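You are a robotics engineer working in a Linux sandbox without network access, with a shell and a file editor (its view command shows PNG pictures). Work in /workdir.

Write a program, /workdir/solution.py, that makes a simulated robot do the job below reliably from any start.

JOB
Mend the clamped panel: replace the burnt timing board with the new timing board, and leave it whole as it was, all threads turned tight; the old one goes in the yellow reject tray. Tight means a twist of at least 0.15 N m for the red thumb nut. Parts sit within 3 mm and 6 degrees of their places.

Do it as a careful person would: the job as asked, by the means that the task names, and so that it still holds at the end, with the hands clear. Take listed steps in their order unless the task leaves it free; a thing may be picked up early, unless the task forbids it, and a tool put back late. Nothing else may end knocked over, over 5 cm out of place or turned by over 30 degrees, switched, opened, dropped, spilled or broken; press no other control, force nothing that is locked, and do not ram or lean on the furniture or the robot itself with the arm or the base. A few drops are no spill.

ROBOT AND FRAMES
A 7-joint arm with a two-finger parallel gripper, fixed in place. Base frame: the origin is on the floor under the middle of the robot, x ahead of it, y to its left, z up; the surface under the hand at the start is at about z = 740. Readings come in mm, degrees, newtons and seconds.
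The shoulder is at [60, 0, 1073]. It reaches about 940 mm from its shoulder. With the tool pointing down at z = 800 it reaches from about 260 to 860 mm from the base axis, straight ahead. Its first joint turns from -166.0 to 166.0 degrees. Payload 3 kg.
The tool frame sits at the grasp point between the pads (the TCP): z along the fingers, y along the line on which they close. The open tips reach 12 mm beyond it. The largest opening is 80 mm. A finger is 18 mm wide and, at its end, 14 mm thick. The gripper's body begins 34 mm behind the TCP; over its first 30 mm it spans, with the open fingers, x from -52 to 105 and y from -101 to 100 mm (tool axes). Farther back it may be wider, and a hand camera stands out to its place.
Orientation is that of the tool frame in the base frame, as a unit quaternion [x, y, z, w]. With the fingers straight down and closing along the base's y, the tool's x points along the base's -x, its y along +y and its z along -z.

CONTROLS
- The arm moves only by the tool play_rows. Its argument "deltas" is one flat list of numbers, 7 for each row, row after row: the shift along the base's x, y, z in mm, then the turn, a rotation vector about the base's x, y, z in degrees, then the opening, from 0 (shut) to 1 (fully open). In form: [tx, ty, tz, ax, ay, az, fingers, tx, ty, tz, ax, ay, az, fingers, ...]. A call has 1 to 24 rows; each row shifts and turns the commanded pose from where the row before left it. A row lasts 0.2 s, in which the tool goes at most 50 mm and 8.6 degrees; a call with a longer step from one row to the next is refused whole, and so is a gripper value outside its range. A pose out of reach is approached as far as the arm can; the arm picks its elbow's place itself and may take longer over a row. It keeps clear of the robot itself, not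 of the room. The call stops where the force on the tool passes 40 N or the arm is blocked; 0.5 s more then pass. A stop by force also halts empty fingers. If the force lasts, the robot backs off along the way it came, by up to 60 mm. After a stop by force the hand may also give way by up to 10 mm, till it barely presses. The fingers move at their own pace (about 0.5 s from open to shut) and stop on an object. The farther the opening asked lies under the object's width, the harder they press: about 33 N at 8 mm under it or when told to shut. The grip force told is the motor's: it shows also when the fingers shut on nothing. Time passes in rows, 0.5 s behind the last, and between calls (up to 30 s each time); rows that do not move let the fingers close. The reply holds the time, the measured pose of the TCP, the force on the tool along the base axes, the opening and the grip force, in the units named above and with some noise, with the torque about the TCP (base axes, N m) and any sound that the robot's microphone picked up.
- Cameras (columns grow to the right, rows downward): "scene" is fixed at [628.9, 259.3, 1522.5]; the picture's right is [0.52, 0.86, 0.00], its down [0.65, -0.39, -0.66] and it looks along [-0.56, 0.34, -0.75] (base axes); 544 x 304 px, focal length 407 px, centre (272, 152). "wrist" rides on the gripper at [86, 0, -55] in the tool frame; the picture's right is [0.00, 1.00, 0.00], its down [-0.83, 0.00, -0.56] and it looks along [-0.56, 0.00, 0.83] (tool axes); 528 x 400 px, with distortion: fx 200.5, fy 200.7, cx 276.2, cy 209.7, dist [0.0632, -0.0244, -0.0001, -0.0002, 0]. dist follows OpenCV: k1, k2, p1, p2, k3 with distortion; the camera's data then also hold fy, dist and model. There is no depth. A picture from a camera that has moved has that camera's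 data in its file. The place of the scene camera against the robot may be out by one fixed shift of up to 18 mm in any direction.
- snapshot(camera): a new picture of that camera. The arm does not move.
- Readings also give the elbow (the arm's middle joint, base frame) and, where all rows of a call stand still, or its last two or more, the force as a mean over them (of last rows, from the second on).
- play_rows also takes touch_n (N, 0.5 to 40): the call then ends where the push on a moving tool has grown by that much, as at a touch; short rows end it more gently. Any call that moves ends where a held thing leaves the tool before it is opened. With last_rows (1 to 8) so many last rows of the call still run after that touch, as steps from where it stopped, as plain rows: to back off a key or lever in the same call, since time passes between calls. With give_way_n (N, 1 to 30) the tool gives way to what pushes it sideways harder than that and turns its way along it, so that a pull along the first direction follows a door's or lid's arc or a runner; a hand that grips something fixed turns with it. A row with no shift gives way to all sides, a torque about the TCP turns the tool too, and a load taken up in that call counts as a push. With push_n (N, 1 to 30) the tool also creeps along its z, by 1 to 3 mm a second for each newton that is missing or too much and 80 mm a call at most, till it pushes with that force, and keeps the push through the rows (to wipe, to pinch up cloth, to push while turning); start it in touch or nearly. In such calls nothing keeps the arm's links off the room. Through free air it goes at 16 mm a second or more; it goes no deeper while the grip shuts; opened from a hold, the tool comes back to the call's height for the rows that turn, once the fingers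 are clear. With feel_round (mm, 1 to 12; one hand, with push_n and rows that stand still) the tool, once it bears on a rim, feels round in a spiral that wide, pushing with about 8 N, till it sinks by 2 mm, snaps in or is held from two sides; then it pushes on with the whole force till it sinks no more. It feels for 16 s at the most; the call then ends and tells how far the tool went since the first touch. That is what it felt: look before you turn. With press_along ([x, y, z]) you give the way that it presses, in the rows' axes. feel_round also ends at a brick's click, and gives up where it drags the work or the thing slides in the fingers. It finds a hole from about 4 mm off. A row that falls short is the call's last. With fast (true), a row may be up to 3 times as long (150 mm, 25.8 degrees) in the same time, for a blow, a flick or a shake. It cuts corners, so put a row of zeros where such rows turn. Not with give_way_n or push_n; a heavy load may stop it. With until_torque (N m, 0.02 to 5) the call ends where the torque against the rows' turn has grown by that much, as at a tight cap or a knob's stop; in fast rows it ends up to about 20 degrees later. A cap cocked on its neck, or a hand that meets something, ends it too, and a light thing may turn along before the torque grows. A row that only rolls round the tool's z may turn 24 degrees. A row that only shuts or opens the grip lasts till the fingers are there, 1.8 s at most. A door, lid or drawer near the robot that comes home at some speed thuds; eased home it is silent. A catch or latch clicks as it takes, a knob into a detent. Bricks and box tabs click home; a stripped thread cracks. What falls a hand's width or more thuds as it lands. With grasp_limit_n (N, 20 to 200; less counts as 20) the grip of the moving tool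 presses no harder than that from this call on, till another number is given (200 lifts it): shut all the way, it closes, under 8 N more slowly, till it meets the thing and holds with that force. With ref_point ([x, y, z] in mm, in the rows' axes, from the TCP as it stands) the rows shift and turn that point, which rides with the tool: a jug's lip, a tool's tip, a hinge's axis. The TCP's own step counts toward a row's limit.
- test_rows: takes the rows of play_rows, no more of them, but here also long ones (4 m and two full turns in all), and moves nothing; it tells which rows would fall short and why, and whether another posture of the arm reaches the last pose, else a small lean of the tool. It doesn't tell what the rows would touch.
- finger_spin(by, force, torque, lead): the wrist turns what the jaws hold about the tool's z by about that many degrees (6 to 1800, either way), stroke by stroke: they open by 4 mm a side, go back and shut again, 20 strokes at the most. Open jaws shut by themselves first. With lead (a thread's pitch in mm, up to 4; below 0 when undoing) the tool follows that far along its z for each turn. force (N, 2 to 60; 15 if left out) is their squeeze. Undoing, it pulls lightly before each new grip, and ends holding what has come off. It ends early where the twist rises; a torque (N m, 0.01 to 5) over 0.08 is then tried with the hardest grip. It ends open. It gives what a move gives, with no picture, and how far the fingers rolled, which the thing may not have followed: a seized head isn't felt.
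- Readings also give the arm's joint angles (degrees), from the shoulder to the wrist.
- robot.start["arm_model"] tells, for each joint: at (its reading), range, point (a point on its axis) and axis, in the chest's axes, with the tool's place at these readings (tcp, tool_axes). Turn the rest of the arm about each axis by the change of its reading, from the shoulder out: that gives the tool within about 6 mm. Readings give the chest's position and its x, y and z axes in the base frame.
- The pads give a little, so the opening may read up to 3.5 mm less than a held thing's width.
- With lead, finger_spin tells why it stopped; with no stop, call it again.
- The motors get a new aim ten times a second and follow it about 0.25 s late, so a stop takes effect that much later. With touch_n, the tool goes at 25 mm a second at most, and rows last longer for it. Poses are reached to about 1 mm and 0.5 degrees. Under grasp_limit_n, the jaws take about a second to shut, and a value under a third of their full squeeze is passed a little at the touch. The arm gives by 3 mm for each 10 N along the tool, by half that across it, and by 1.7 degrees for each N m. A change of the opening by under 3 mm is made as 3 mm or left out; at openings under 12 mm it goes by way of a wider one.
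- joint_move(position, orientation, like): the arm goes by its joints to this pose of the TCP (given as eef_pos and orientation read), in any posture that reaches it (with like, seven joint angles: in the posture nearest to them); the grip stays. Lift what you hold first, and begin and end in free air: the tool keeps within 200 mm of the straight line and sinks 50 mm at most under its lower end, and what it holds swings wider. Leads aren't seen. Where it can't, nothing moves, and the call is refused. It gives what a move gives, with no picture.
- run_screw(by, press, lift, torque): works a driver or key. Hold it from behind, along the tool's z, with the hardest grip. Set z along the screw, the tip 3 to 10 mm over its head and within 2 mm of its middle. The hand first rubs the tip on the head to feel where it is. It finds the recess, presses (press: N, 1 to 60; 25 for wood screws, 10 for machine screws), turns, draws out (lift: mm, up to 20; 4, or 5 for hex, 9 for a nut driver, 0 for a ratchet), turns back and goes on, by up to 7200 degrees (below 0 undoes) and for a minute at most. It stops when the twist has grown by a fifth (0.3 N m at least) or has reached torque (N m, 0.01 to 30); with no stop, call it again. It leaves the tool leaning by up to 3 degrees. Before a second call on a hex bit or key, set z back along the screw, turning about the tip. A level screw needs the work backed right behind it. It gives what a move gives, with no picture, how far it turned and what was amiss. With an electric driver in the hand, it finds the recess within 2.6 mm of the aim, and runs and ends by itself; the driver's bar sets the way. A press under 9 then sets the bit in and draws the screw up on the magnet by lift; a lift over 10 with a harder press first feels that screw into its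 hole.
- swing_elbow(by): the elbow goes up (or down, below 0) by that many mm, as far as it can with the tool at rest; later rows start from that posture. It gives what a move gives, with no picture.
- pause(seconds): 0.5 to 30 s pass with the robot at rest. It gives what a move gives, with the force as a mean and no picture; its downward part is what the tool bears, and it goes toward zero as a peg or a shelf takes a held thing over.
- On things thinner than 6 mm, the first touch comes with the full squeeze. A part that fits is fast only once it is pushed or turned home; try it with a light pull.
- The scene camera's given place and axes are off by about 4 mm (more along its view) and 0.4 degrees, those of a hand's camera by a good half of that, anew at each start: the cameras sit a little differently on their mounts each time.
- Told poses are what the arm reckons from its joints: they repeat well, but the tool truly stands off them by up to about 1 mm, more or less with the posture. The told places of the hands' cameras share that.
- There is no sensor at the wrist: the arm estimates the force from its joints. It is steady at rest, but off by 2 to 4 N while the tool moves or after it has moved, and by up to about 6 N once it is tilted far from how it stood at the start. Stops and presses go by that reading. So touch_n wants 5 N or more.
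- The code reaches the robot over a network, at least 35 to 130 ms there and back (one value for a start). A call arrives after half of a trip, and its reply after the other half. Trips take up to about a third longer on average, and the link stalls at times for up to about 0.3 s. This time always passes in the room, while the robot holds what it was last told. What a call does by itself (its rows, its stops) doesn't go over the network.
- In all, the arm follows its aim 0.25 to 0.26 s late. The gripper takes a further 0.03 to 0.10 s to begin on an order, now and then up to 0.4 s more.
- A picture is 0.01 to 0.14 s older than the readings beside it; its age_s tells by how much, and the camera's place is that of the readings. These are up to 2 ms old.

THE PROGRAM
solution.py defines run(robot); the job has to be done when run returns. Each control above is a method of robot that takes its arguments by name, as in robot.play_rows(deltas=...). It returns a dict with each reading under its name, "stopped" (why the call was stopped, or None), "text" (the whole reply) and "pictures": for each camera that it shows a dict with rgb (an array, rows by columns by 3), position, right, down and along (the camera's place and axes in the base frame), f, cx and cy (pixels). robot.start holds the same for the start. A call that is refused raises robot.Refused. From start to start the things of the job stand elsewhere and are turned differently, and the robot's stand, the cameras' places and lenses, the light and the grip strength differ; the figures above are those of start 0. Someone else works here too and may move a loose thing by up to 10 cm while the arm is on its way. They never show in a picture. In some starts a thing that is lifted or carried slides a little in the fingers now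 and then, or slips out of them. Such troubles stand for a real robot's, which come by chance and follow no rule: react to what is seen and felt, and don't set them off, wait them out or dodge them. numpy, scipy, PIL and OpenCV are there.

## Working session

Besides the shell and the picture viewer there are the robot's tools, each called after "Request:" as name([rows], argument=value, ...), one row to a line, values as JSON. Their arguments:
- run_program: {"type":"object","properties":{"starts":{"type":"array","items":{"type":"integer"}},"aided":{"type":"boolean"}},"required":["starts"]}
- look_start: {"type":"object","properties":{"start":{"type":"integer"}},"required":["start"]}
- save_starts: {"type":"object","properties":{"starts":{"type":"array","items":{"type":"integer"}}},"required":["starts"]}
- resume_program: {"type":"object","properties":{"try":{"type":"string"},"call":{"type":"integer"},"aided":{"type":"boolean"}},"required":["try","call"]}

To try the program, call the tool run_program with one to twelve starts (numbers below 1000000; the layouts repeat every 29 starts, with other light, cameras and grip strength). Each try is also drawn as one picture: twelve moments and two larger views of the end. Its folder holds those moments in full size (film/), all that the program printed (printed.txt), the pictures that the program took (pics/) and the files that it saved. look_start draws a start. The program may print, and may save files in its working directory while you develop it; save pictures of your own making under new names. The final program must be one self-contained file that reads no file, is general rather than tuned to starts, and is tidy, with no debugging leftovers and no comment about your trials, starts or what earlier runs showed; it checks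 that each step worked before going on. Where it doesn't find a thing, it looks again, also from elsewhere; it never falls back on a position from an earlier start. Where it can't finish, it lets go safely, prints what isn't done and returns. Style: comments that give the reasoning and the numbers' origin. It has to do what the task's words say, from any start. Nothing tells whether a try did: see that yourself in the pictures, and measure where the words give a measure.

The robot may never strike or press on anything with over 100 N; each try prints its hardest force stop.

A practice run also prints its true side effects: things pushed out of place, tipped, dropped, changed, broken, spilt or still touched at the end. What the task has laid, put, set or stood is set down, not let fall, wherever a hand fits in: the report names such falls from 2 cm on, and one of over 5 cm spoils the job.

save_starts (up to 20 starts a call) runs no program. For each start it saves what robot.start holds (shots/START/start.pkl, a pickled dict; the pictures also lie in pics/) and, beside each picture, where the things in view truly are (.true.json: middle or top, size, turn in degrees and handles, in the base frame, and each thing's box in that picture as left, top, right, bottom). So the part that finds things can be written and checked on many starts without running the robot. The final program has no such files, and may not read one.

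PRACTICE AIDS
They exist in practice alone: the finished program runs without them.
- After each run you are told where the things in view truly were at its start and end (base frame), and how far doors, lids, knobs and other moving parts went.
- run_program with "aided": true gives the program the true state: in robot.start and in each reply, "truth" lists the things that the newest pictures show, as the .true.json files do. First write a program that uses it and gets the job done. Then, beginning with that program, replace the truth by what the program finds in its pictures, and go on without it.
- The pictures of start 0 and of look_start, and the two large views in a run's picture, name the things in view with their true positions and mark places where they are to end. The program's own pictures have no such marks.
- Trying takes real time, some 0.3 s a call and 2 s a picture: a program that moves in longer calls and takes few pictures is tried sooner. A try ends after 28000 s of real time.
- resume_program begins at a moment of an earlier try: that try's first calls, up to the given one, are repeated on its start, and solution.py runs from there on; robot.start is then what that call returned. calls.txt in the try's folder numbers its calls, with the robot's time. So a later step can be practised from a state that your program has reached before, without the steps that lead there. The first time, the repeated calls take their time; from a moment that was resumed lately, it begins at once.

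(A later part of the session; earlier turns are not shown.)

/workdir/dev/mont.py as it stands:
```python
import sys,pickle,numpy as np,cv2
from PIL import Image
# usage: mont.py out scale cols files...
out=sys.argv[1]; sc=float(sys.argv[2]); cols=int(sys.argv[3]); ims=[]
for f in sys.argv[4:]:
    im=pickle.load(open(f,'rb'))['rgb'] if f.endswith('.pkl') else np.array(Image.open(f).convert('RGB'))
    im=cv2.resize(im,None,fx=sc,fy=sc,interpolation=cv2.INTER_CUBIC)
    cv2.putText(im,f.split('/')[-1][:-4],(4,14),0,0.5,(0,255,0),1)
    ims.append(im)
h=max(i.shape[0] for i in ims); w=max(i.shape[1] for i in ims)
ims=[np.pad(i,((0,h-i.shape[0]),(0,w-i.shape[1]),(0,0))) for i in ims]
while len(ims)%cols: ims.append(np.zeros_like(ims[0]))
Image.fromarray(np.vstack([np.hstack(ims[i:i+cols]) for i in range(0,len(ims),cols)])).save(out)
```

Request:
run_program(starts=[0], aided=true)

```text
start 0: the program ran to its end; ended at 134 s after 10 calls; force stops 1, the hardest at 47 N; side effects: tc cover is still touched; picture: runs/004_start0/film.png
truly, at the start (base frame, mm): new timing board middle [318.0, 466.0, 761.0], turned -12.0 degrees; shield cover middle [80.0, 591.0, 789.0], turned 0.0 degrees; red thumb nut middle [33.0, 613.0, 797.0], turned 0.0 degrees; red thumb nut middle [127.0, 613.0, 797.0], turned 0.0 degrees; yellow reject tray top [320.0, 633.0, 744.0], turned -180.0 degrees; board rest middle [318.0, 466.0, 749.0], turned -12.0 degrees
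truly, at the end (base frame, mm): new timing board middle [318.0, 466.0, 761.0], turned -12.0 degrees; shield cover middle [80.0, 591.0, 789.0], turned 1.0 degrees; red thumb nut middle [33.0, 613.0, 799.0], turned 110.0 degrees; red thumb nut middle [127.0, 613.0, 797.0], turned 1.0 degrees; yellow reject tray top [320.0, 633.0, 744.0], turned -180.0 degrees; clear lens middle [-138.0, 668.0, 755.0], turned -180.0 degrees; corner guide middle [-138.0, 803.0, 760.0], turned 0.0 degrees; pink parts mat middle [-182.0, 758.0, 745.0], turned 0.0 degrees; timing board leaflet middle [155.0, 863.0, 873.0], turned 2.0 degrees; corner guide middle [-138.0, 848.0, 760.0], turned 0.0 degrees; yellow reject tray middle [320.0, 633.0, 751.0], turned 0.0 degrees; corner guide middle [-182.0, 848.0, 760.0], turned 0.0 degrees; board rest middle [318.0, 466.0, 749.0], turned -12.0 degrees
38.5 0.1 J [73.4, 36.3, 19.2, 111.8, -20.1, 35.3, -44.0] stop None
time: 63.0
eef_pos: [33.5, 612.5, 804.1]
orientation: [0.965, -0.261, 0.002, 0.002]
ft_force: [0.7, -1.7, 0.2]
mean force: [0.83, -1.68, 0.14]
wrist_torque: [0.07, -0.02, -0.05]
grip_width: 38.5
finger_force: 0.1
joint angles: [73.4, 36.3, 19.2, 111.8, -20.1, 35.3, -44.0]
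elbow: [105.9, 246.9, 1281.1]
chest position: [-0.0, 0.0, 1073.1]
chest axes: [[1.0, 0.0, 0.0], [0.0, 1.0, 0.0], [0.0, 0.0, 1.0]]
fingers rolled: -360.0
strokes: 6
     red thumb nut [33.0, 613.0, 798.0] -7.0 0 [26.0, 26.0, 14.0] [791.0, 805.0]
     red thumb nut [127.0, 613.0, 797.0] 1.0 0 [26.0, 26.0, 14.0] [790.0, 804.0]
spin t 97.3 p [27.7, 618.4, 806.2] q [0.4, 0.917, 0.002, -0.005] F [-0.1, -0.7, -1.4] T [0.08, -0.06, -0.02] w 36.7 0.0 J [45.8, 51.2, 50.6, 107.9, -53.5, 47.8, -187.9] stop None
time: 97.3
eef_pos: [27.7, 618.4, 806.2]
orientation: [0.4, 0.917, 0.002, -0.005]
ft_force: [-0.1, -0.7, -1.4]
mean force: [-0.05, -0.71, -1.43]
wrist_torque: [0.08, -0.06, -0.02]
grip_width: 36.7
finger_force: 0.0
joint angles: [45.8, 51.2, 50.6, 107.9, -53.5, 47.8, -187.9]
elbow: [208.9, 244.3, 1229.8]
chest position: [-0.0, 0.0, 1073.1]
chest axes: [[1.0, 0.0, 0.0], [0.0, 1.0, 0.0], [0.0, 0.0, 1.0]]
fingers rolled: -360.0
strokes: 4
     red thumb nut [33.0, 613.0, 799.0] -16.0 0 [26.0, 26.0, 14.0] [792.0, 806.0]
     red thumb nut [127.0, 613.0, 797.0] 1.0 0 [26.0, 26.0, 14.0] [790.0, 804.0]
spin t 133.6 p [32.0, 626.4, 808.9] q [0.693, 0.721, 0.006, -0.021] F [1.7, 3.2, -1.5] T [0.28, 0.2, 0.16] w 57.4 0.0 J [48.0, 49.0, 47.1, 107.8, -49.8, 43.9, -149.8] stop the force on the tool passed its limit at 47 N (the readings are from after the stop); the commanded pose is now the measured one
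time: 133.6
eef_pos: [32.0, 626.4, 808.9]
orientation: [0.693, 0.721, 0.006, -0.021]
ft_force: [1.7, 3.2, -1.5]
wrist_torque: [0.28, 0.2, 0.16]
grip_width: 57.4
finger_force: 0.0
joint angles: [48.0, 49.0, 47.1, 107.8, -49.8, 43.9, -149.8]
elbow: [198.8, 245.1, 1238.0]
chest position: [-0.0, 0.2, 1073.1]
chest axes: [[1.0, 0.0, 0.0], [0.0, 1.0, -0.0002], [0.0, 0.0002, 1.0]]
stops so far: 1, the hardest at 47 N
stopped: the force on the tool passed its limit at 47 N (the readings are from after the stop); the commanded pose is now the measured one
fingers rolled: -183.0
strokes: 3
     red thumb nut [33.0, 613.0, 799.0] 110.0 0 [26.0, 26.0, 14.0] [792.0, 806.0]
     red thumb nut [127.0, 613.0, 797.0] 1.0 0 [26.0, 26.0, 14.0] [790.0, 804.0]
```

```bash
cd /workdir; R=runs/004_start0; head -c 900 $R/printed.txt; cat $R/calls.txt | cut -c1-200; python3 dev/mont.py pics/m.png 1.2 2 $R/{a,sp0,sp1,sp2}.pkl
```

```text
m1 t 4.4 p [32.8, 600.9, 900.5] q [0.966, -0.257, -0.001, 0.002] F [0.4, -0.4, -1.1] T [0.01, 0.04, 0.02] w 36.2 0.1 J [88.3, 21.9, 4.4, 115.7, -2.0, 42.7, -56.3] stop None
m1 t 5.5 p [32.9, 612.8, 830.0] q [0.966, -0.26, 0.003, -0.002] F [1.5, -2.4, 0.6] T [0.16, 0.15, 0.12] w 36.2 0.0 J [90.1, 31.2, 2.5, 113.2, -2.9, 35.6, -55.3] stop None
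m2 t 7.1 p [33.2, 613.1, 805.1] q [0.966, -0.26, -0.002, 0.001] F [-0.2, -1.3, -0.4] T [0.07, 0.0, 0.05] w 36.2 0.1 J [89.3, 34.3, 3.1, 112.4, -2.7, 33.4, -55.7] stop None
spin t 63.0 p [33.5, 612.5, 804.1] q [0.965, -0.261, 0.002, 0.002] F [0.7, -1.7, 0.2] T [0.07, -0.02, -0.05] w 38.5 0.1 J [73.4, 36.3, 19.2, 111.8, -20.1, 35.3, -44.0] stop None
time: 63.0
eef_pos: [33.5, 612.5, 804.1]
orientation: [0.965, -0.261, 0.002, 0.002]
ft_force: [0.7, -1.7, 0.2]
mean force: [0.83, -1.68, 0.14]
wrist_torque: [0.07, -0.02, -0.05]
grip_width: 38.5
finger_forc1 4.4 s play_rows
2 5.5 s play_rows
3 7.1 s play_rows
4 7.2 s snapshot
5 63.0 s finger_spin
6 63.1 s snapshot
7 97.3 s finger_spin
8 97.4 s snapshot
9 133.6 s finger_spin
10 133.7 s snapshot
```

View /workdir/pics/m.png

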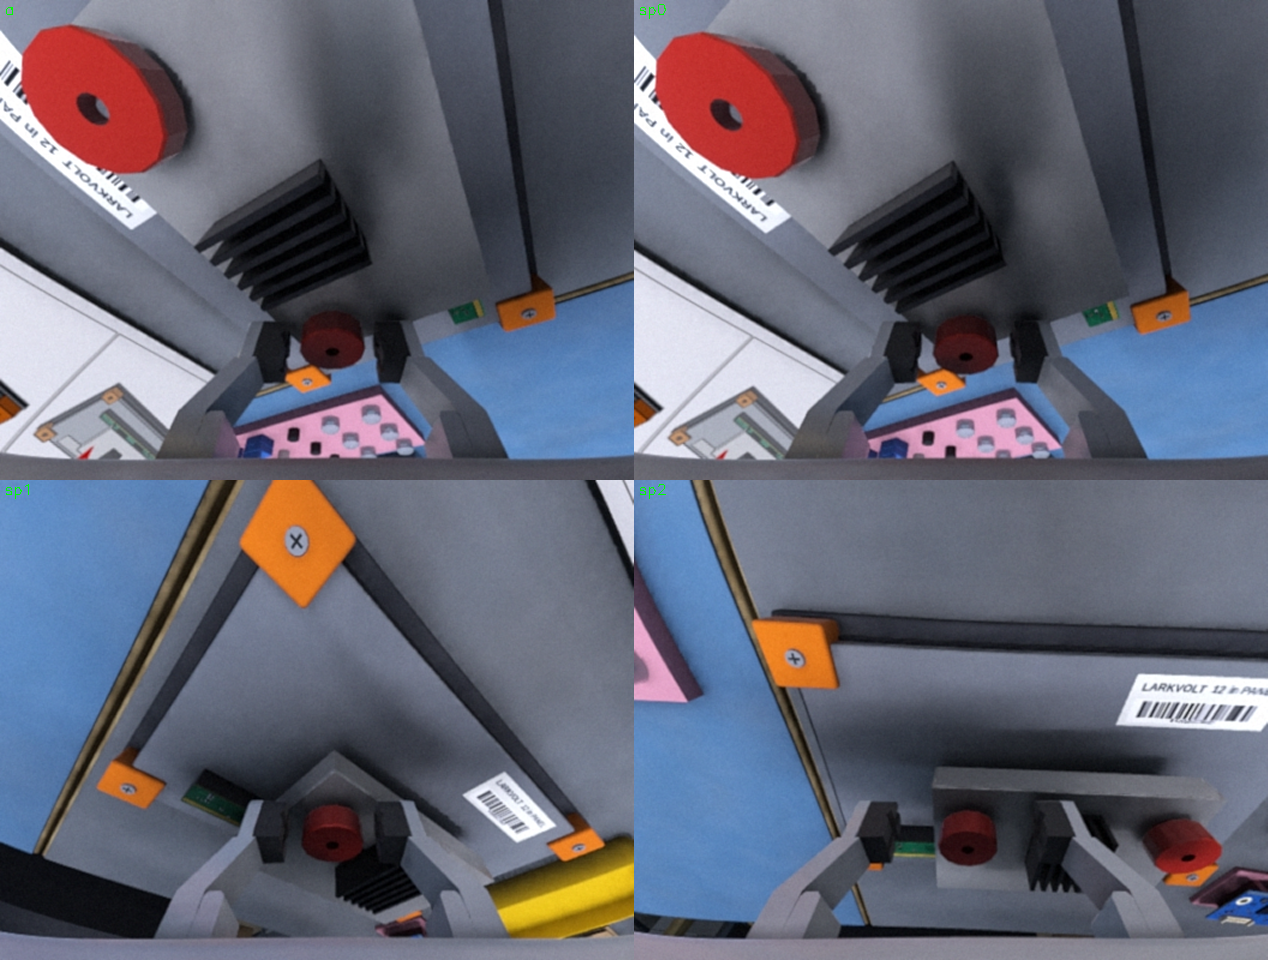

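View /workdir/runs/004_start0/film.png

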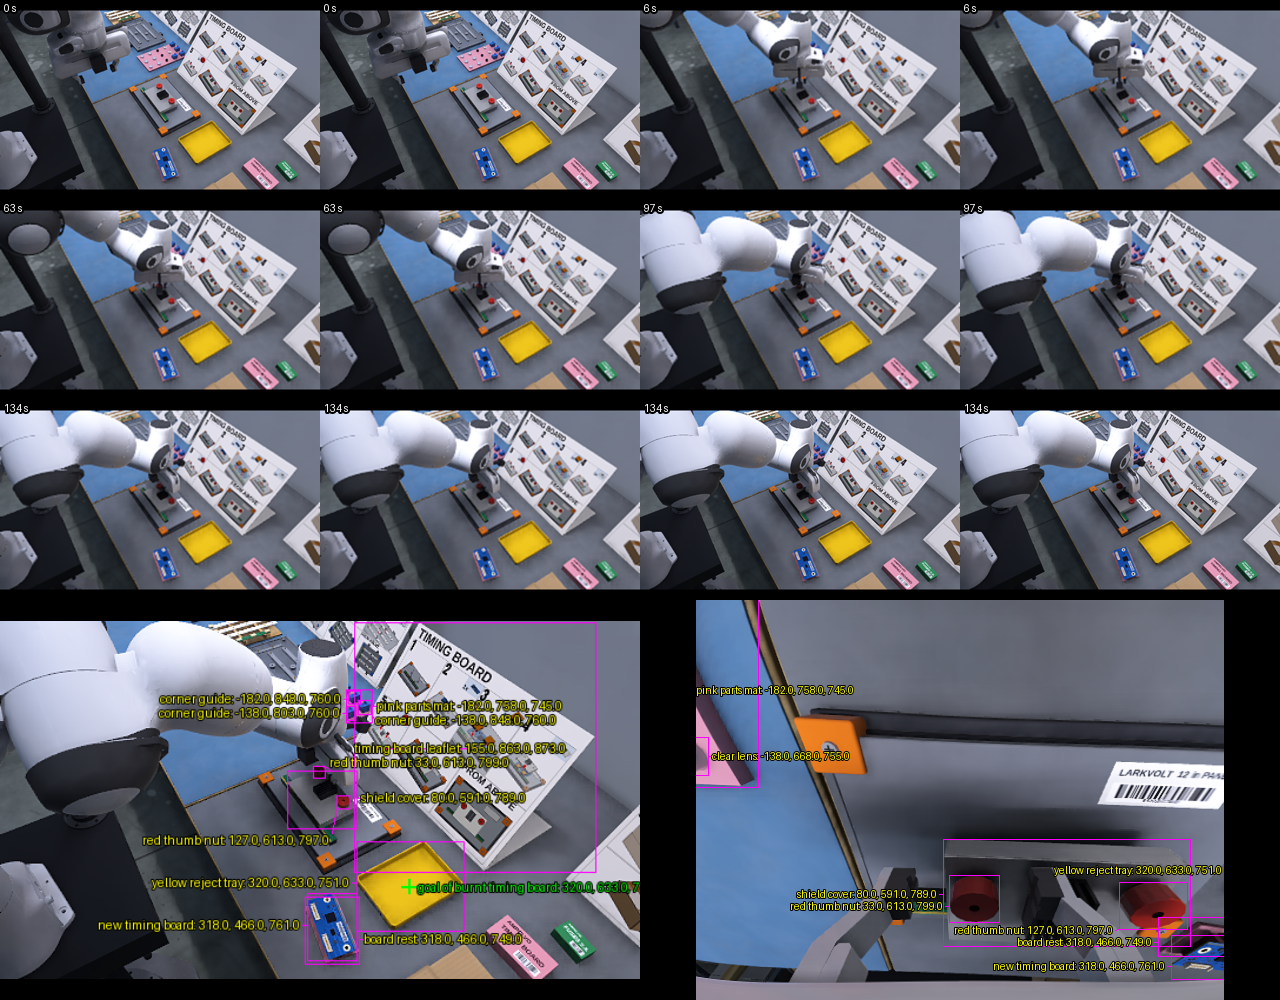

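```bash
cd /workdir; cat > dev/base.py <<'EOF'
import numpy as np, cv2, pickle
from scipy.spatial.transform import Rotation as Rot

def Rdown(yaw, pitch=0.0):
    a=np.radians(yaw)
    x=np.array([np.cos(a),np.sin(a),0]); z=np.array([0,0,-1.0]); y=np.cross(z,x)
    R=np.stack([x,y,z],1)
    return R@Rot.from_euler('y',-pitch,degrees=True).as_matrix()

class Arm:
    def __init__(s,robot):
        s.r=robot; s.last=robot.start; s.g=min(1.0,s.last['grip_width']/80); s.sync()
    def sync(s): s.cp=s.p; s.cR=s.R
    @property
    def p(s): return np.array(s.last['eef_pos'],float)
    @property
    def R(s): return Rot.from_quat(s.last['orientation']).as_matrix()
    def log(s,tag):
        l=s.last; e=Rot.from_matrix(s.R@s.cR.T).as_rotvec(degrees=True)
        print(tag,'t',l['time'],'p',l['eef_pos'],'dp',np.round(s.p-s.cp,1),'dR',np.round(e,1),'F',l['ft_force'],'T',l['wrist_torque'],'w',l['grip_width'],l['finger_force'],'J3',l['joint angles'][2],'STOP '+l['stopped'] if l['stopped'] else '', [x for x in l['text'].split('\n') if 'sound' in x or 'hear' in x])
    def rows(s,rows,**k):
        s.last=s.r.play_rows(deltas=[float(v) for r in rows for v in r],**k)
        if s.last['stopped']: s.sync()
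        else:
            for r in rows:
                s.cp=s.cp+r[:3]; s.cR=Rot.from_rotvec(r[3:6],degrees=True).as_matrix()@s.cR
        s.g=rows[-1][6]
        return s.last
    def move(s,p=None,R=None,g=None,step=40,astep=8,**k):
        p=s.cp if p is None else np.array(p,float); R=s.cR if R is None else R
        if g is not None: s.g=g
        d=p-s.cp; rv=Rot.from_matrix(R@s.cR.T).as_rotvec(degrees=True)
        n=int(max(1,np.ceil(np.linalg.norm(d)/step),np.ceil(np.linalg.norm(rv)/astep)))
        rows=[list(d/n)+list(rv/n)+[s.g]]*n
        for i in range(0,n,24):
            s.rows(rows[i:i+24],**k)
            if s.last['stopped']: break
        return s.last
    def grip(s,w,**k): return s.rows([[0,0,0,0,0,0,w/80]],**k)
    def snap(s,name,cam='wrist'):
        r=s.r.snapshot(camera=cam); p=r['pictures'][cam]
        d=dict(p); d['eef_pos']=r.get('eef_pos'); d['orientation']=r.get('orientation'); d['truth']=r.get('truth'); d['grip_width']=r.get('grip_width')
        pickle.dump(d,open(name+'.pkl','wb')); s.truth=d['truth']
        return d
    def tr(s,*names):
        for t in s.truth or []:
            if any(n in t['name'] for n in names): print('    ',t['name'],t.get('centre'),t['yaw'],t.get('tilt'),t['size'],t.get('foot_top_z'))
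EOF
cat > dev/e3.py <<'EOF'
def run(robot):
    a=Arm(robot)
    a.move([33,600,900],Rdown(315),g=34/80); a.log('m1')
    a.move([33,613,830]); a.log('m1')
    a.move([33,613,805],step=10); a.log('m2')
    for i in range(60):
        a.grip(0)
        a.rows([[0,0,1/16,0,0,22.5,0]]*4); a.log('turned %d'%i)
        if i>=7:
            z=a.p[2]
            a.rows([[0,0,1.5,0,0,0,0]]*2+[[0]*7]*2); a.log('  pull')
            if a.p[2]-z>2.2: break
            a.rows([[0,0,-3,0,0,0,0]])
        if i%4==3: a.snap('sp%d'%i); a.tr('nut')
        a.rows([[0,0,0,0,0,0,34/80]]+[[0,0,0,0,0,-22.5,34/80]]*4)
    a.snap('free'); a.tr('nut')
    a.move(a.cp+[0,0,20],step=5,touch_n=8); a.log('lift')
    a.snap('lift'); a.tr('nut')
EOF
cat dev/base.py dev/e3.py > solution.py
```

```text
(no output)
```

Request:
run_program(starts=[0], aided=true)

```text
start 0: the program ran to its end; ended at 157 s after 115 calls; force stops 0; side effects: tc nut is still touched; picture: runs/005_start0/film.png
truly, at the start (base frame, mm): new timing board middle [318.0, 466.0, 761.0], turned -12.0 degrees; shield cover middle [80.0, 591.0, 789.0], turned 0.0 degrees; red thumb nut middle [33.0, 613.0, 797.0], turned 0.0 degrees; red thumb nut middle [127.0, 613.0, 797.0], turned 0.0 degrees; yellow reject tray top [320.0, 633.0, 744.0], turned -180.0 degrees; board rest middle [318.0, 466.0, 749.0], turned -12.0 degrees
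truly, at the end (base frame, mm): new timing board middle [318.0, 466.0, 761.0], turned -12.0 degrees; shield cover middle [80.0, 591.0, 789.0], turned 0.0 degrees; red thumb nut middle [33.0, 616.0, 826.0], turned 23.0 degrees; red thumb nut middle [127.0, 613.0, 797.0], turned 0.0 degrees; yellow reject tray top [320.0, 633.0, 744.0], turned -180.0 degrees; clear lens middle [-138.0, 668.0, 755.0], turned -180.0 degrees; clear lens middle [-138.0, 713.0, 755.0], turned -180.0 degrees; clear lens middle [-182.0, 668.0, 755.0], turned -180.0 degrees; push rivet middle [-138.0, 758.0, 751.0], turned -180.0 degrees; clear lens middle [-182.0, 713.0, 755.0], turned -180.0 degrees; corner guide middle [-138.0, 803.0, 760.0], turned 0.0 degrees; timing board leaflet middle [155.0, 863.0, 873.0], turned 2.0 degrees; push rivet middle [-182.0, 758.0, 751.0], turned -180.0 degrees; pink parts mat middle [-182.0, 758.0, 745.0], turned 0.0 degrees; clear lens middle [-226.0, 668.0, 755.0], turned -180.0 degrees; clear lens middle [-226.0, 713.0, 755.0], turned -180.0 degrees
[31.8, 611.2, 813.3] dp [-1.2 -1.8  0.8] dR [-0.4 -0.   0. ] F [0.1, -4.0, -4.9] T [0.01, 0.16, -0.1] w 24.1 32.9 J3 27.1  []
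turned 18 t 118.3 p [32.3, 611.5, 812.9] dp [-0.7 -1.5  3.2] dR [0.  0.  0.3] F [-0.7, -7.9, 0.1] T [-0.06, 0.24, -0.04] w 24.1 33.3 J3 27.0  []
  pull t 119.7 p [32.4, 611.5, 812.9] dp [-0.6 -1.5  0.2] dR [-0.1 -0.   0.2] F [-0.5, -6.2, -4.3] T [-0.04, 0.23, -0.05] w 24.1 32.8 J3 27.0  []
turned 19 t 125.2 p [32.2, 611.5, 813.8] dp [-0.8 -1.5  3.8] dR [-0.3  0.1  0.4] F [0.3, -7.4, 1.0] T [-0.13, 0.01, -0.1] w 23.2 32.6 J3 27.0  []
  pull t 126.6 p [32.3, 611.5, 813.9] dp [-0.7 -1.5  0.9] dR [-0.5  0.   0.3] F [0.8, -7.6, -1.6] T [0.0, 0.25, -0.11] w 23.2 33.4 J3 27.0  []
     red thumb nut [33.0, 613.0, 801.0] 21.0 0 [26.0, 26.0, 14.0] [794.0, 808.0]
     red thumb nut [127.0, 613.0, 797.0] 0.0 0 [26.0, 26.0, 14.0] [790.0, 804.0]
turned 20 t 132.4 p [31.9, 611.3, 813.7] dp [-1.1 -1.7  3.5] dR [-0.4 -0.3  0.2] F [-2.1, -7.7, -1.1] T [-0.03, -0.13, 0.05] w 23.4 33.4 J3 27.1  []
  pull t 133.8 p [31.9, 611.3, 813.8] dp [-1.1 -1.7  0.6] dR [-0.4 -0.2  0.2] F [-1.4, -5.6, -5.8] T [0.02, -0.03, 0.06] w 23.2 32.9 J3 27.2  []
turned 21 t 139.3 p [31.7, 611.0, 814.6] dp [-1.3 -2.   4.1] dR [-0.4 -0.2  0.3] F [-1.3, -11.7, 2.1] T [0.14, 0.0, -0.03] w 23.0 32.9 J3 27.4  []
  pull t 140.7 p [31.7, 611.0, 814.6] dp [-1.3 -2.   1.1] dR [-0.4 -0.2  0. ] F [-2.0, -7.9, -4.4] T [-0.03, 0.02, 0.02] w 23.0 32.9 J3 27.4  []
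turned 22 t 146.6 p [32.1, 611.2, 815.2] dp [-0.9 -1.8  4.5] dR [-0.2 -0.2  0.2] F [1.8, -9.9, 1.5] T [0.15, 0.07, -0.01] w 23.2 32.8 J3 27.6  []
  pull t 148.0 p [32.1, 611.1, 815.2] dp [-0.9 -1.9  1.5] dR [-0.1 -0.   0.2] F [0.7, -5.9, -4.9] T [0.15, 0.1, 0.01] w 23.0 32.7 J3 27.7  []
turned 23 t 153.4 p [32.1, 611.7, 814.9] dp [-0.9 -1.3  3.9] dR [-0.1 -0.   0.3] F [-0.3, -10.3, 1.5] T [-0.05, -0.04, 0.0] w 23.2 33.2 J3 28.0  []
  pull t 154.8 p [32.1, 612.3, 817.3] dp [-0.9 -0.7  3.3] dR [-0.1 -0.   0.3] F [0.9, -7.6, -0.3] T [-0.04, 0.14, -0.09] w 23.2 33.1 J3 28.2  []
     red thumb nut [33.0, 614.0, 804.0] 23.0 0 [26.0, 26.0, 14.0] [797.0, 811.0]
     red thumb nut [127.0, 613.0, 797.0] 0.0 0 [26.0, 26.0, 14.0] [790.0, 804.0]
lift t 156.4 p [32.0, 614.0, 838.8] dp [-1.   1.   4.8] dR [ 0.1 -0.1  0. ] F [0.2, -1.6, -2.2] T [0.12, 0.1, -0.07] w 23.2 33.1 J3 29.6  []
     red thumb nut [33.0, 616.0, 826.0] 23.0 0 [26.0, 26.0, 14.0] [819.0, 833.0]
     red thumb nut [127.0, 613.0, 797.0] 0.0 0 [26.0, 26.0, 14.0] [790.0, 804.0]
```

```bash
cd /workdir; R=$(ls -d runs/* | tail -1); cut -c1-190 $R/printed.txt | grep -v '127.0, 613' | head -70
```

```text
m1 t 4.0 p [32.2, 601.3, 900.8] dp [-0.8  1.3  0.8] dR [-0.3 -0.2 -0. ] F [0.1, -1.9, -0.7] T [0.12, -0.07, 0.11] w 34.2 0.1 J3 3.7  []
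m1 t 5.1 p [32.0, 614.0, 830.5] dp [-1.   1.   0.5] dR [-0.3 -0.2 -0.3] F [0.5, -0.5, 0.5] T [0.05, 0.07, -0.11] w 34.2 0.0 J3 3.9  []
m2 t 6.3 p [32.0, 614.2, 805.8] dp [-1.   1.2  0.8] dR [-0.3 -0.1 -0.3] F [0.3, -1.4, -2.0] T [0.07, -0.01, 0.05] w 34.2 0.1 J3 3.9  []
turned 0 t 8.8 p [31.8, 611.0, 806.0] dp [-1.2 -2.   0.8] dR [-0.  -0.3  0.2] F [-1.1, -10.6, 2.9] T [0.15, 0.01, 0.12] w 25.0 32.9 J3 19.9  []
turned 1 t 13.7 p [31.9, 610.9, 806.7] dp [-1.1 -2.1  1.2] dR [-0.3 -0.2  0.3] F [1.3, -10.5, 2.4] T [0.09, 0.3, 0.04] w 25.0 32.8 J3 20.4  []
turned 2 t 18.1 p [32.0, 611.1, 806.8] dp [-1.  -1.9  1.1] dR [-0.1 -0.1  0.3] F [-0.2, -12.9, 2.5] T [0.18, 0.18, -0.02] w 25.0 33.2 J3 20.5  []
turned 3 t 22.7 p [32.1, 611.0, 807.1] dp [-0.9 -2.   1.1] dR [-0.3 -0.1  0. ] F [0.5, -10.9, 1.6] T [0.23, 0.15, 0.0] w 25.0 33.2 J3 21.5  []
     red thumb nut [33.0, 613.0, 798.0] 2.0 0 [26.0, 26.0, 14.0] [791.0, 805.0]
turned 4 t 27.3 p [32.2, 611.2, 807.3] dp [-0.8 -1.8  1.1] dR [-0.2 -0.2  0.2] F [-0.4, -8.0, 1.5] T [-0.04, -0.13, -0.09] w 25.0 32.5 J3 22.3  []
turned 5 t 31.8 p [31.9, 610.8, 807.8] dp [-1.1 -2.2  1.3] dR [-0.1 -0.1  0. ] F [-1.1, -11.7, 2.8] T [0.07, 0.1, -0.12] w 25.0 32.8 J3 22.4  []
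turned 6 t 37.0 p [31.9, 610.9, 808.3] dp [-1.1 -2.1  1.6] dR [-0.2 -0.2 -0.1] F [-1.1, -9.4, 1.6] T [0.16, -0.03, 0.08] w 25.0 33.1 J3 23.5  []
turned 7 t 41.8 p [32.2, 611.2, 808.7] dp [-0.8 -1.8  1.7] dR [-0.3 -0.1  0.2] F [-0.9, -8.4, 0.3] T [0.16, 0.09, -0.09] w 25.0 33.2 J3 24.0  []
  pull t 43.2 p [32.2, 611.2, 808.7] dp [-0.8 -1.8 -1.3] dR [-0.3  0.   0.2] F [-0.8, -5.2, -6.1] T [0.18, 0.21, -0.14] w 25.0 33.2 J3 24.1  []
     red thumb nut [33.0, 613.0, 799.0] 3.0 0 [26.0, 26.0, 14.0] [792.0, 806.0]
turned 8 t 48.9 p [32.0, 611.0, 809.1] dp [-1.  -2.   1.9] dR [-0.3 -0.1  0.2] F [1.9, -10.8, 0.1] T [0.03, 0.22, 0.01] w 25.0 33.3 J3 24.3  []
  pull t 50.3 p [32.0, 611.0, 809.1] dp [-1.  -2.  -1.1] dR [-0.1  0.1  0.2] F [1.1, -7.6, -4.6] T [0.11, 0.29, -0.02] w 25.0 33.0 J3 24.5  []
turned 9 t 55.9 p [32.1, 611.2, 809.2] dp [-0.9 -1.8  1.7] dR [-0.1 -0.   0. ] F [0.5, -8.3, -0.8] T [0.25, 0.17, -0.01] w 25.0 33.2 J3 24.6  []
  pull t 57.3 p [32.2, 611.1, 809.2] dp [-0.8 -1.9 -1.3] dR [-0.1 -0.  -0.1] F [-0.7, -4.9, -7.6] T [0.28, 0.16, -0.03] w 25.0 32.9 J3 24.7  []
turned 10 t 62.7 p [31.9, 611.0, 809.9] dp [-1.1 -2.   2.2] dR [-0.1 -0.   0.3] F [0.0, -8.7, 0.2] T [-0.02, -0.11, 0.0] w 25.0 33.0 J3 25.2  []
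  pull t 64.2 p [32.0, 611.0, 809.9] dp [-1.  -2.  -0.8] dR [-0.4  0.1  0.3] F [-1.5, -7.1, -5.8] T [-0.09, -0.08, -0.06] w 25.0 32.6 J3 25.3  []
turned 11 t 69.6 p [32.2, 611.4, 810.1] dp [-0.8 -1.6  2.1] dR [-0.4 -0.   0. ] F [-0.3, -8.3, -0.2] T [0.19, 0.24, -0.06] w 24.8 32.7 J3 25.3  []
  pull t 71.0 p [32.2, 611.4, 810.1] dp [-0.8 -1.6 -0.9] dR [-0.6 -0.   0. ] F [-0.1, -9.0, -3.5] T [0.05, 0.3, -0.08] w 24.8 33.5 J3 25.4  []
     red thumb nut [33.0, 613.0, 800.0] 6.0 0 [26.0, 26.0, 14.0] [792.0, 807.0]
turned 12 t 76.6 p [32.0, 611.2, 810.6] dp [-1.  -1.8  2.4] dR [-0.1 -0.1  0. ] F [0.0, -9.6, 1.6] T [0.04, -0.12, -0.03] w 24.8 33.0 J3 25.4  []
  pull t 78.0 p [32.0, 611.2, 810.6] dp [-1.  -1.8 -0.6] dR [-0.1 -0.   0. ] F [-0.7, -5.3, -5.1] T [0.06, -0.09, -0.06] w 24.8 33.1 J3 25.5  []
turned 13 t 83.6 p [32.3, 611.4, 810.9] dp [-0.7 -1.6  2.4] dR [-0.4 -0.2  0.2] F [0.6, -8.1, -0.2] T [0.06, 0.2, -0.03] w 24.8 33.2 J3 26.1  []
  pull t 85.0 p [32.3, 611.4, 810.9] dp [-0.7 -1.6 -0.6] dR [-0.4 -0.3  0.1] F [-1.0, -4.7, -6.9] T [0.01, 0.02, -0.03] w 24.8 33.5 J3 26.0  []
turned 14 t 90.5 p [32.0, 611.3, 811.6] dp [-1.  -1.7  2.9] dR [-0.4 -0.3 -0.2] F [1.5, -9.3, 0.9] T [0.15, -0.01, -0.04] w 24.8 32.6 J3 26.0  []
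  pull t 91.9 p [32.1, 611.3, 811.7] dp [-0.9 -1.7 -0. ] dR [-0.5 -0.1  0. ] F [-0.1, -5.0, -5.5] T [0.02, -0.12, -0.03] w 24.8 32.7 J3 26.1  []
turned 15 t 97.6 p [32.4, 611.4, 812.2] dp [-0.6 -1.6  3.2] dR [-0.1 -0.3  0.2] F [0.1, -8.1, 0.4] T [0.04, -0.03, 0.04] w 24.7 33.2 J3 26.1  []
  pull t 99.0 p [32.4, 611.4, 812.2] dp [-0.6 -1.6  0.2] dR [-0.3 -0.4  0.2] F [-0.9, -5.7, -5.7] T [0.09, -0.08, 0.01] w 24.7 33.4 J3 26.2  []
     red thumb nut [33.0, 613.0, 800.0] 10.0 0 [26.0, 26.0, 14.0] [793.0, 807.0]
turned 16 t 104.4 p [32.2, 611.3, 812.1] dp [-0.8 -1.7  2.9] dR [-0.3  0.   0.3] F [2.0, -9.5, 0.8] T [0.08, 0.06, 0.03] w 24.7 32.6 J3 26.7  []
  pull t 105.8 p [32.2, 611.3, 812.2] dp [-0.8 -1.7 -0. ] dR [-0.5  0.   0.2] F [-0.3, -8.5, -3.4] T [0.07, 0.05, 0.02] w 24.7 32.6 J3 26.8  []
turned 17 t 111.3 p [31.8, 611.2, 813.3] dp [-1.2 -1.8  3.8] dR [-0.3 -0.1  0. ] F [1.4, -8.9, 2.0] T [0.01, 0.15, -0.06] w 24.1 33.2 J3 27.0  []
  pull t 112.7 p [31.8, 611.2, 813.3] dp [-1.2 -1.8  0.8] dR [-0.4 -0.   0. ] F [0.1, -4.0, -4.9] T [0.01, 0.16, -0.1] w 24.1 32.9 J3 27.1  []
turned 18 t 118.3 p [32.3, 611.5, 812.9] dp [-0.7 -1.5  3.2] dR [0.  0.  0.3] F [-0.7, -7.9, 0.1] T [-0.06, 0.24, -0.04] w 24.1 33.3 J3 27.0  []
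  pull t 119.7 p [32.4, 611.5, 812.9] dp [-0.6 -1.5  0.2] dR [-0.1 -0.   0.2] F [-0.5, -6.2, -4.3] T [-0.04, 0.23, -0.05] w 24.1 32.8 J3 27.0  []
turned 19 t 125.2 p [32.2, 611.5, 813.8] dp [-0.8 -1.5  3.8] dR [-0.3  0.1  0.4] F [0.3, -7.4, 1.0] T [-0.13, 0.01, -0.1] w 23.2 32.6 J3 27.0  []
  pull t 126.6 p [32.3, 611.5, 813.9] dp [-0.7 -1.5  0.9] dR [-0.5  0.   0.3] F [0.8, -7.6, -1.6] T [0.0, 0.25, -0.11] w 23.2 33.4 J3 27.0  []
     red thumb nut [33.0, 613.0, 801.0] 21.0 0 [26.0, 26.0, 14.0] [794.0, 808.0]
turned 20 t 132.4 p [31.9, 611.3, 813.7] dp [-1.1 -1.7  3.5] dR [-0.4 -0.3  0.2] F [-2.1, -7.7, -1.1] T [-0.03, -0.13, 0.05] w 23.4 33.4 J3 27.1  []
  pull t 133.8 p [31.9, 611.3, 813.8] dp [-1.1 -1.7  0.6] dR [-0.4 -0.2  0.2] F [-1.4, -5.6, -5.8] T [0.02, -0.03, 0.06] w 23.2 32.9 J3 27.2  []
turned 21 t 139.3 p [31.7, 611.0, 814.6] dp [-1.3 -2.   4.1] dR [-0.4 -0.2  0.3] F [-1.3, -11.7, 2.1] T [0.14, 0.0, -0.03] w 23.0 32.9 J3 27.4  []
  pull t 140.7 p [31.7, 611.0, 814.6] dp [-1.3 -2.   1.1] dR [-0.4 -0.2  0. ] F [-2.0, -7.9, -4.4] T [-0.03, 0.02, 0.02] w 23.0 32.9 J3 27.4  []
turned 22 t 146.6 p [32.1, 611.2, 815.2] dp [-0.9 -1.8  4.5] dR [-0.2 -0.2  0.2] F [1.8, -9.9, 1.5] T [0.15, 0.07, -0.01] w 23.2 32.8 J3 27.6  []
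  pull t 148.0 p [32.1, 611.1, 815.2] dp [-0.9 -1.9  1.5] dR [-0.1 -0.   0.2] F [0.7, -5.9, -4.9] T [0.15, 0.1, 0.01] w 23.0 32.7 J3 27.7  []
turned 23 t 153.4 p [32.1, 611.7, 814.9] dp [-0.9 -1.3  3.9] dR [-0.1 -0.   0.3] F [-0.3, -10.3, 1.5] T [-0.05, -0.04, 0.0] w 23.2 33.2 J3 28.0  []
  pull t 154.8 p [32.1, 612.3, 817.3] dp [-0.9 -0.7  3.3] dR [-0.1 -0.   0.3] F [0.9, -7.6, -0.3] T [-0.04, 0.14, -0.09] w 23.2 33.1 J3 28.2  []
     red thumb nut [33.0, 614.0, 804.0] 23.0 0 [26.0, 26.0, 14.0] [797.0, 811.0]
lift t 156.4 p [32.0, 614.0, 838.8] dp [-1.   1.   4.8] dR [ 0.1 -0.1  0. ] F [0.2, -1.6, -2.2] T [0.12, 0.1, -0.07] w 23.2 33.1 J3 29.6  []
     red thumb nut [33.0, 616.0, 826.0] 23.0 0 [26.0, 26.0, 14.0] [819.0, 833.0]
```

```bash
cd /workdir; python3 - <<'EOF'
s=open('dev/base.py').read()
s=s.replace("""        s.last=s.r.play_rows(deltas""","""        rows=np.array(rows,float); c=np.round(np.cumsum(rows[:,:6],0),1); rows[:,:6]=np.diff(np.vstack([np.zeros(6),c]),axis=0)
        s.last=s.r.play_rows(deltas""")
s+='''
def undo(a,x,y,z=804):
    a.move([x,y,840],Rdown(315),g=34/80)
    a.move([x,y,z],step=10); a.log('at nut')
    for i in range(40):
        a.rows([[0]*7]+[[0,0,.05,0,0,22.5,0]]*4)
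        if i>=21:
            z=a.p[2]
            a.rows([[0,0,1.5,0,0,0,0]]*2+[[0]*7]*2); a.log('  pull %d'%i)
            if a.p[2]-z>1.5: break
            a.rows([[0,0,-3,0,0,0,0]])
        elif i%8==0: a.log('turned %d'%i)
        a.rows([[0,0,0,0,0,0,34/80]]+[[0,0,0,0,0,-22.5,34/80]]*4)
    a.move(a.cp+[0,0,25],step=5,touch_n=8); a.log('lift')
'''
open('dev/base.py','w').write(s)
EOF
cat > dev/e4.py <<'EOF'
def run(robot):
    a=Arm(robot); a.g=0
    a.move([33,560,850],Rdown(270)); a.snap('stud1')
    a.move([100,400,850],Rdown(270)); 
    a.move([100,400,775]); a.snap('n1'); a.tr('nut')
    a.move([100,400,750],step=5,touch_n=6); a.log('down'); a.grip(40); a.move(a.cp+[0,0,60]); a.snap('n1b'); a.tr('nut')
    a.move([100,500,850])
    undo(a,127,613)
    a.move([100,455,850],Rdown(270)); 
    a.move([100,455,775]); a.snap('n2'); a.tr('nut')
    a.move([100,455,745],step=5,touch_n=6); a.log('down'); a.grip(44); a.move(a.cp+[0,0,90]); a.snap('n2b'); a.tr('nut')
    a.move([80,620,850]); a.snap('c0'); a.tr('cover')
    a.move([80,601,830]); a.move([80,601,804],step=10); a.snap('c1'); a.grip(0); a.log('grip cover')
    a.move([80,601,840],step=5,touch_n=10); a.log('lift'); a.snap('c2'); a.tr('cover')
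    a.move([-10,440,850]); a.move([-10,440,790]);  a.move([-10,440,750],step=5,touch_n=6); a.log('down'); a.snap('c3'); a.tr('cover')
    a.grip(44); a.move(a.cp+[0,0,80]); a.snap('c4'); a.tr('cover')
    a.move([80,600,850],g=1); a.snap('u0'); a.tr('link','burnt')
    a.move([80,630,810]); a.snap('u1')
    a.move([50,600,805]); a.snap('u2')
    a.move([50,573,830],Rdown(180)); a.move([80,573,810]); a.snap('u3')
    a.move([80,573,850]); a.move([80,573,850],Rdown(270));a.move([80,573,850],Rdown(360)); a.move([80,573,810]); a.snap('u4')
    a.move([80,573,850]); a.move([80,573,850],Rdown(270));
EOF
cat dev/base.py dev/e4.py > solution.py
```

```text
(no output)
```

Request:
resume_program(try="runs/005_start0", call=115, aided=true)

```text
start 0: the program ran to its end; ended at 314 s after 103 calls; force stops 0; side effects: none; picture: runs/006_start0/film.png
truly, at the start (base frame, mm): new timing board middle [318.0, 466.0, 761.0], turned -12.0 degrees; shield cover middle [80.0, 591.0, 789.0], turned 0.0 degrees; red thumb nut middle [33.0, 613.0, 797.0], turned 0.0 degrees; red thumb nut middle [127.0, 613.0, 797.0], turned 0.0 degrees; yellow reject tray top [320.0, 633.0, 744.0], turned -180.0 degrees; board rest middle [318.0, 466.0, 749.0], turned -12.0 degrees
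truly, at the end (base frame, mm): new timing board middle [318.0, 466.0, 761.0], turned -12.0 degrees; shield cover middle [-10.0, 429.0, 755.0], turned 0.0 degrees; amber cable link middle [50.0, 573.0, 780.0], turned 0.0 degrees; amber cable link middle [110.0, 573.0, 780.0], turned 0.0 degrees; red thumb nut middle [100.0, 399.0, 747.0], turned -112.0 degrees; red thumb nut middle [100.0, 455.0, 747.0], turned -112.0 degrees; burnt timing board middle [80.0, 603.0, 775.0], turned 0.0 degrees; yellow reject tray top [320.0, 633.0, 744.0], turned -180.0 degrees; clear lens middle [-138.0, 668.0, 755.0], turned -180.0 degrees; yellow reject tray middle [320.0, 633.0, 751.0], turned 0.0 degrees; clear lens middle [-138.0, 713.0, 755.0], turned -180.0 degrees; board rest middle [318.0, 466.0, 749.0], turned -12.0 degrees; timing board leaflet middle [155.0, 863.0, 873.0], turned 2.0 degrees; clear lens middle [-182.0, 668.0, 755.0], turned -180.0 degrees; push rivet middle [-138.0, 758.0, 751.0], turned -180.0 degrees; clear lens middle [-182.0, 713.0, 755.0], turned -180.0 degrees
truly, parts that move: small brown carton left wall turns from 90 (shut) to 0 (open) degrees: 2 at the start, 2 to 2 on the way, 2 at the end
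ned 16 t 234.3 p [126.9, 612.3, 807.2] dp [-0.1 -0.7 -0.2] dR [-0.2  0.2  0.6] F [-1.3, -4.3, -1.6] T [0.08, -0.02, -0.02] w 24.7 33.1 J3 29.7  []
  pull 21 t 255.0 p [127.4, 612.9, 808.4] dp [ 0.4 -0.1 -3. ] dR [0.1 0.2 0.1] F [3.0, -0.8, -8.8] T [-0.02, -0.04, -0.05] w 23.6 33.6 J3 31.9  []
  pull 22 t 261.7 p [127.1, 612.1, 808.5] dp [ 0.1 -0.9 -3.1] dR [-0.1  0.1  0.1] F [-0.6, -3.1, -7.1] T [0.01, 0.19, 0.05] w 23.6 33.3 J3 32.9  []
  pull 23 t 268.6 p [127.3, 612.8, 811.3] dp [ 0.3 -0.2 -0.5] dR [-0.   0.4  0.5] F [-0.6, -3.3, -2.0] T [0.08, 0.02, -0.11] w 23.6 32.9 J3 34.3  []
lift t 270.2 p [126.8, 613.2, 836.8] dp [-0.2  0.2 -0. ] dR [ 0.   0.3 -0. ] F [1.1, -1.2, -0.4] T [0.02, 0.17, 0.03] w 23.6 33.1 J3 36.2  []
     red thumb nut [100.0, 399.0, 747.0] -112.0 0 [26.0, 26.0, 14.0] [740.0, 754.0]
     red thumb nut [100.0, 455.0, 768.0] -112.0 0 [26.0, 26.0, 14.0] [761.0, 775.0]
down t 277.4 p [100.0, 455.3, 753.5] dp [0. 0. 0.] dR [0. 0. 0.] F [-0.5, -1.0, -1.3] T [0.08, -0.06, -0.06] w 23.6 32.8 J3 8.7 STOP stopped in row 7: the force on the tool changed by as much as was asked; the commanded pose now lies on the row's line, as far along as the tool got []
     red thumb nut [100.0, 399.0, 747.0] -112.0 0 [26.0, 26.0, 14.0] [740.0, 754.0]
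     red thumb nut [100.0, 455.0, 747.0] -112.0 0 [26.0, 26.0, 14.0] [740.0, 754.0]
     shield cover [80.0, 591.0, 789.0] 0.0 0 [128.0, 85.0, 32.0] [773.0, 805.0]
grip cover t 285.3 p [79.8, 600.8, 803.7] dp [-0.2 -0.2 -0.3] dR [ 0.2 -0.2 -0.5] F [-0.3, -2.6, 0.7] T [0.15, 0.07, 0.06] w 29.7 33.1 J3 15.5  []
lift t 287.6 p [80.2, 601.0, 839.6] dp [ 0.2  0.  -0.4] dR [ 0.1 -0.1 -0.3] F [-0.8, -2.8, -2.6] T [0.27, -0.06, -0.09] w 29.7 33.2 J3 17.2  []
     shield cover [80.0, 591.0, 825.0] 0.0 0 [128.0, 85.0, 32.0] [808.0, 841.0]
down t 292.2 p [-10.0, 439.2, 770.9] dp [0. 0. 0.] dR [0. 0. 0.] F [-0.6, -1.9, 0.2] T [0.06, 0.12, 0.12] w 29.7 33.3 J3 13.5 STOP stopped in row 6: the force on the tool changed by as much as was asked; the commanded pose now lies on the row's line, as far along as the tool got []
     shield cover [-10.0, 430.0, 756.0] 0.0 0 [128.0, 85.0, 32.0] [740.0, 772.0]
     shield cover [-10.0, 429.0, 755.0] 0.0 3 [128.0, 85.0, 32.0] [737.0, 774.0]
     amber cable link [50.0, 573.0, 780.0] 0.0 0 [26.0, 31.0, 9.0] [775.0, 784.0]
     amber cable link [110.0, 573.0, 780.0] 0.0 0 [26.0, 31.0, 9.0] [775.0, 784.0]
     burnt timing board [80.0, 603.0, 775.0] 0.0 0 [112.0, 50.0, 5.0] [772.0, 777.0]
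```

```bash
cd /workdir; R=runs/006_start0; python3 dev/mont.py pics/m.png 1.5 2 $R/{u0,u1,u2,u3,u4,c4}.pkl
```

```text
(no output)
```

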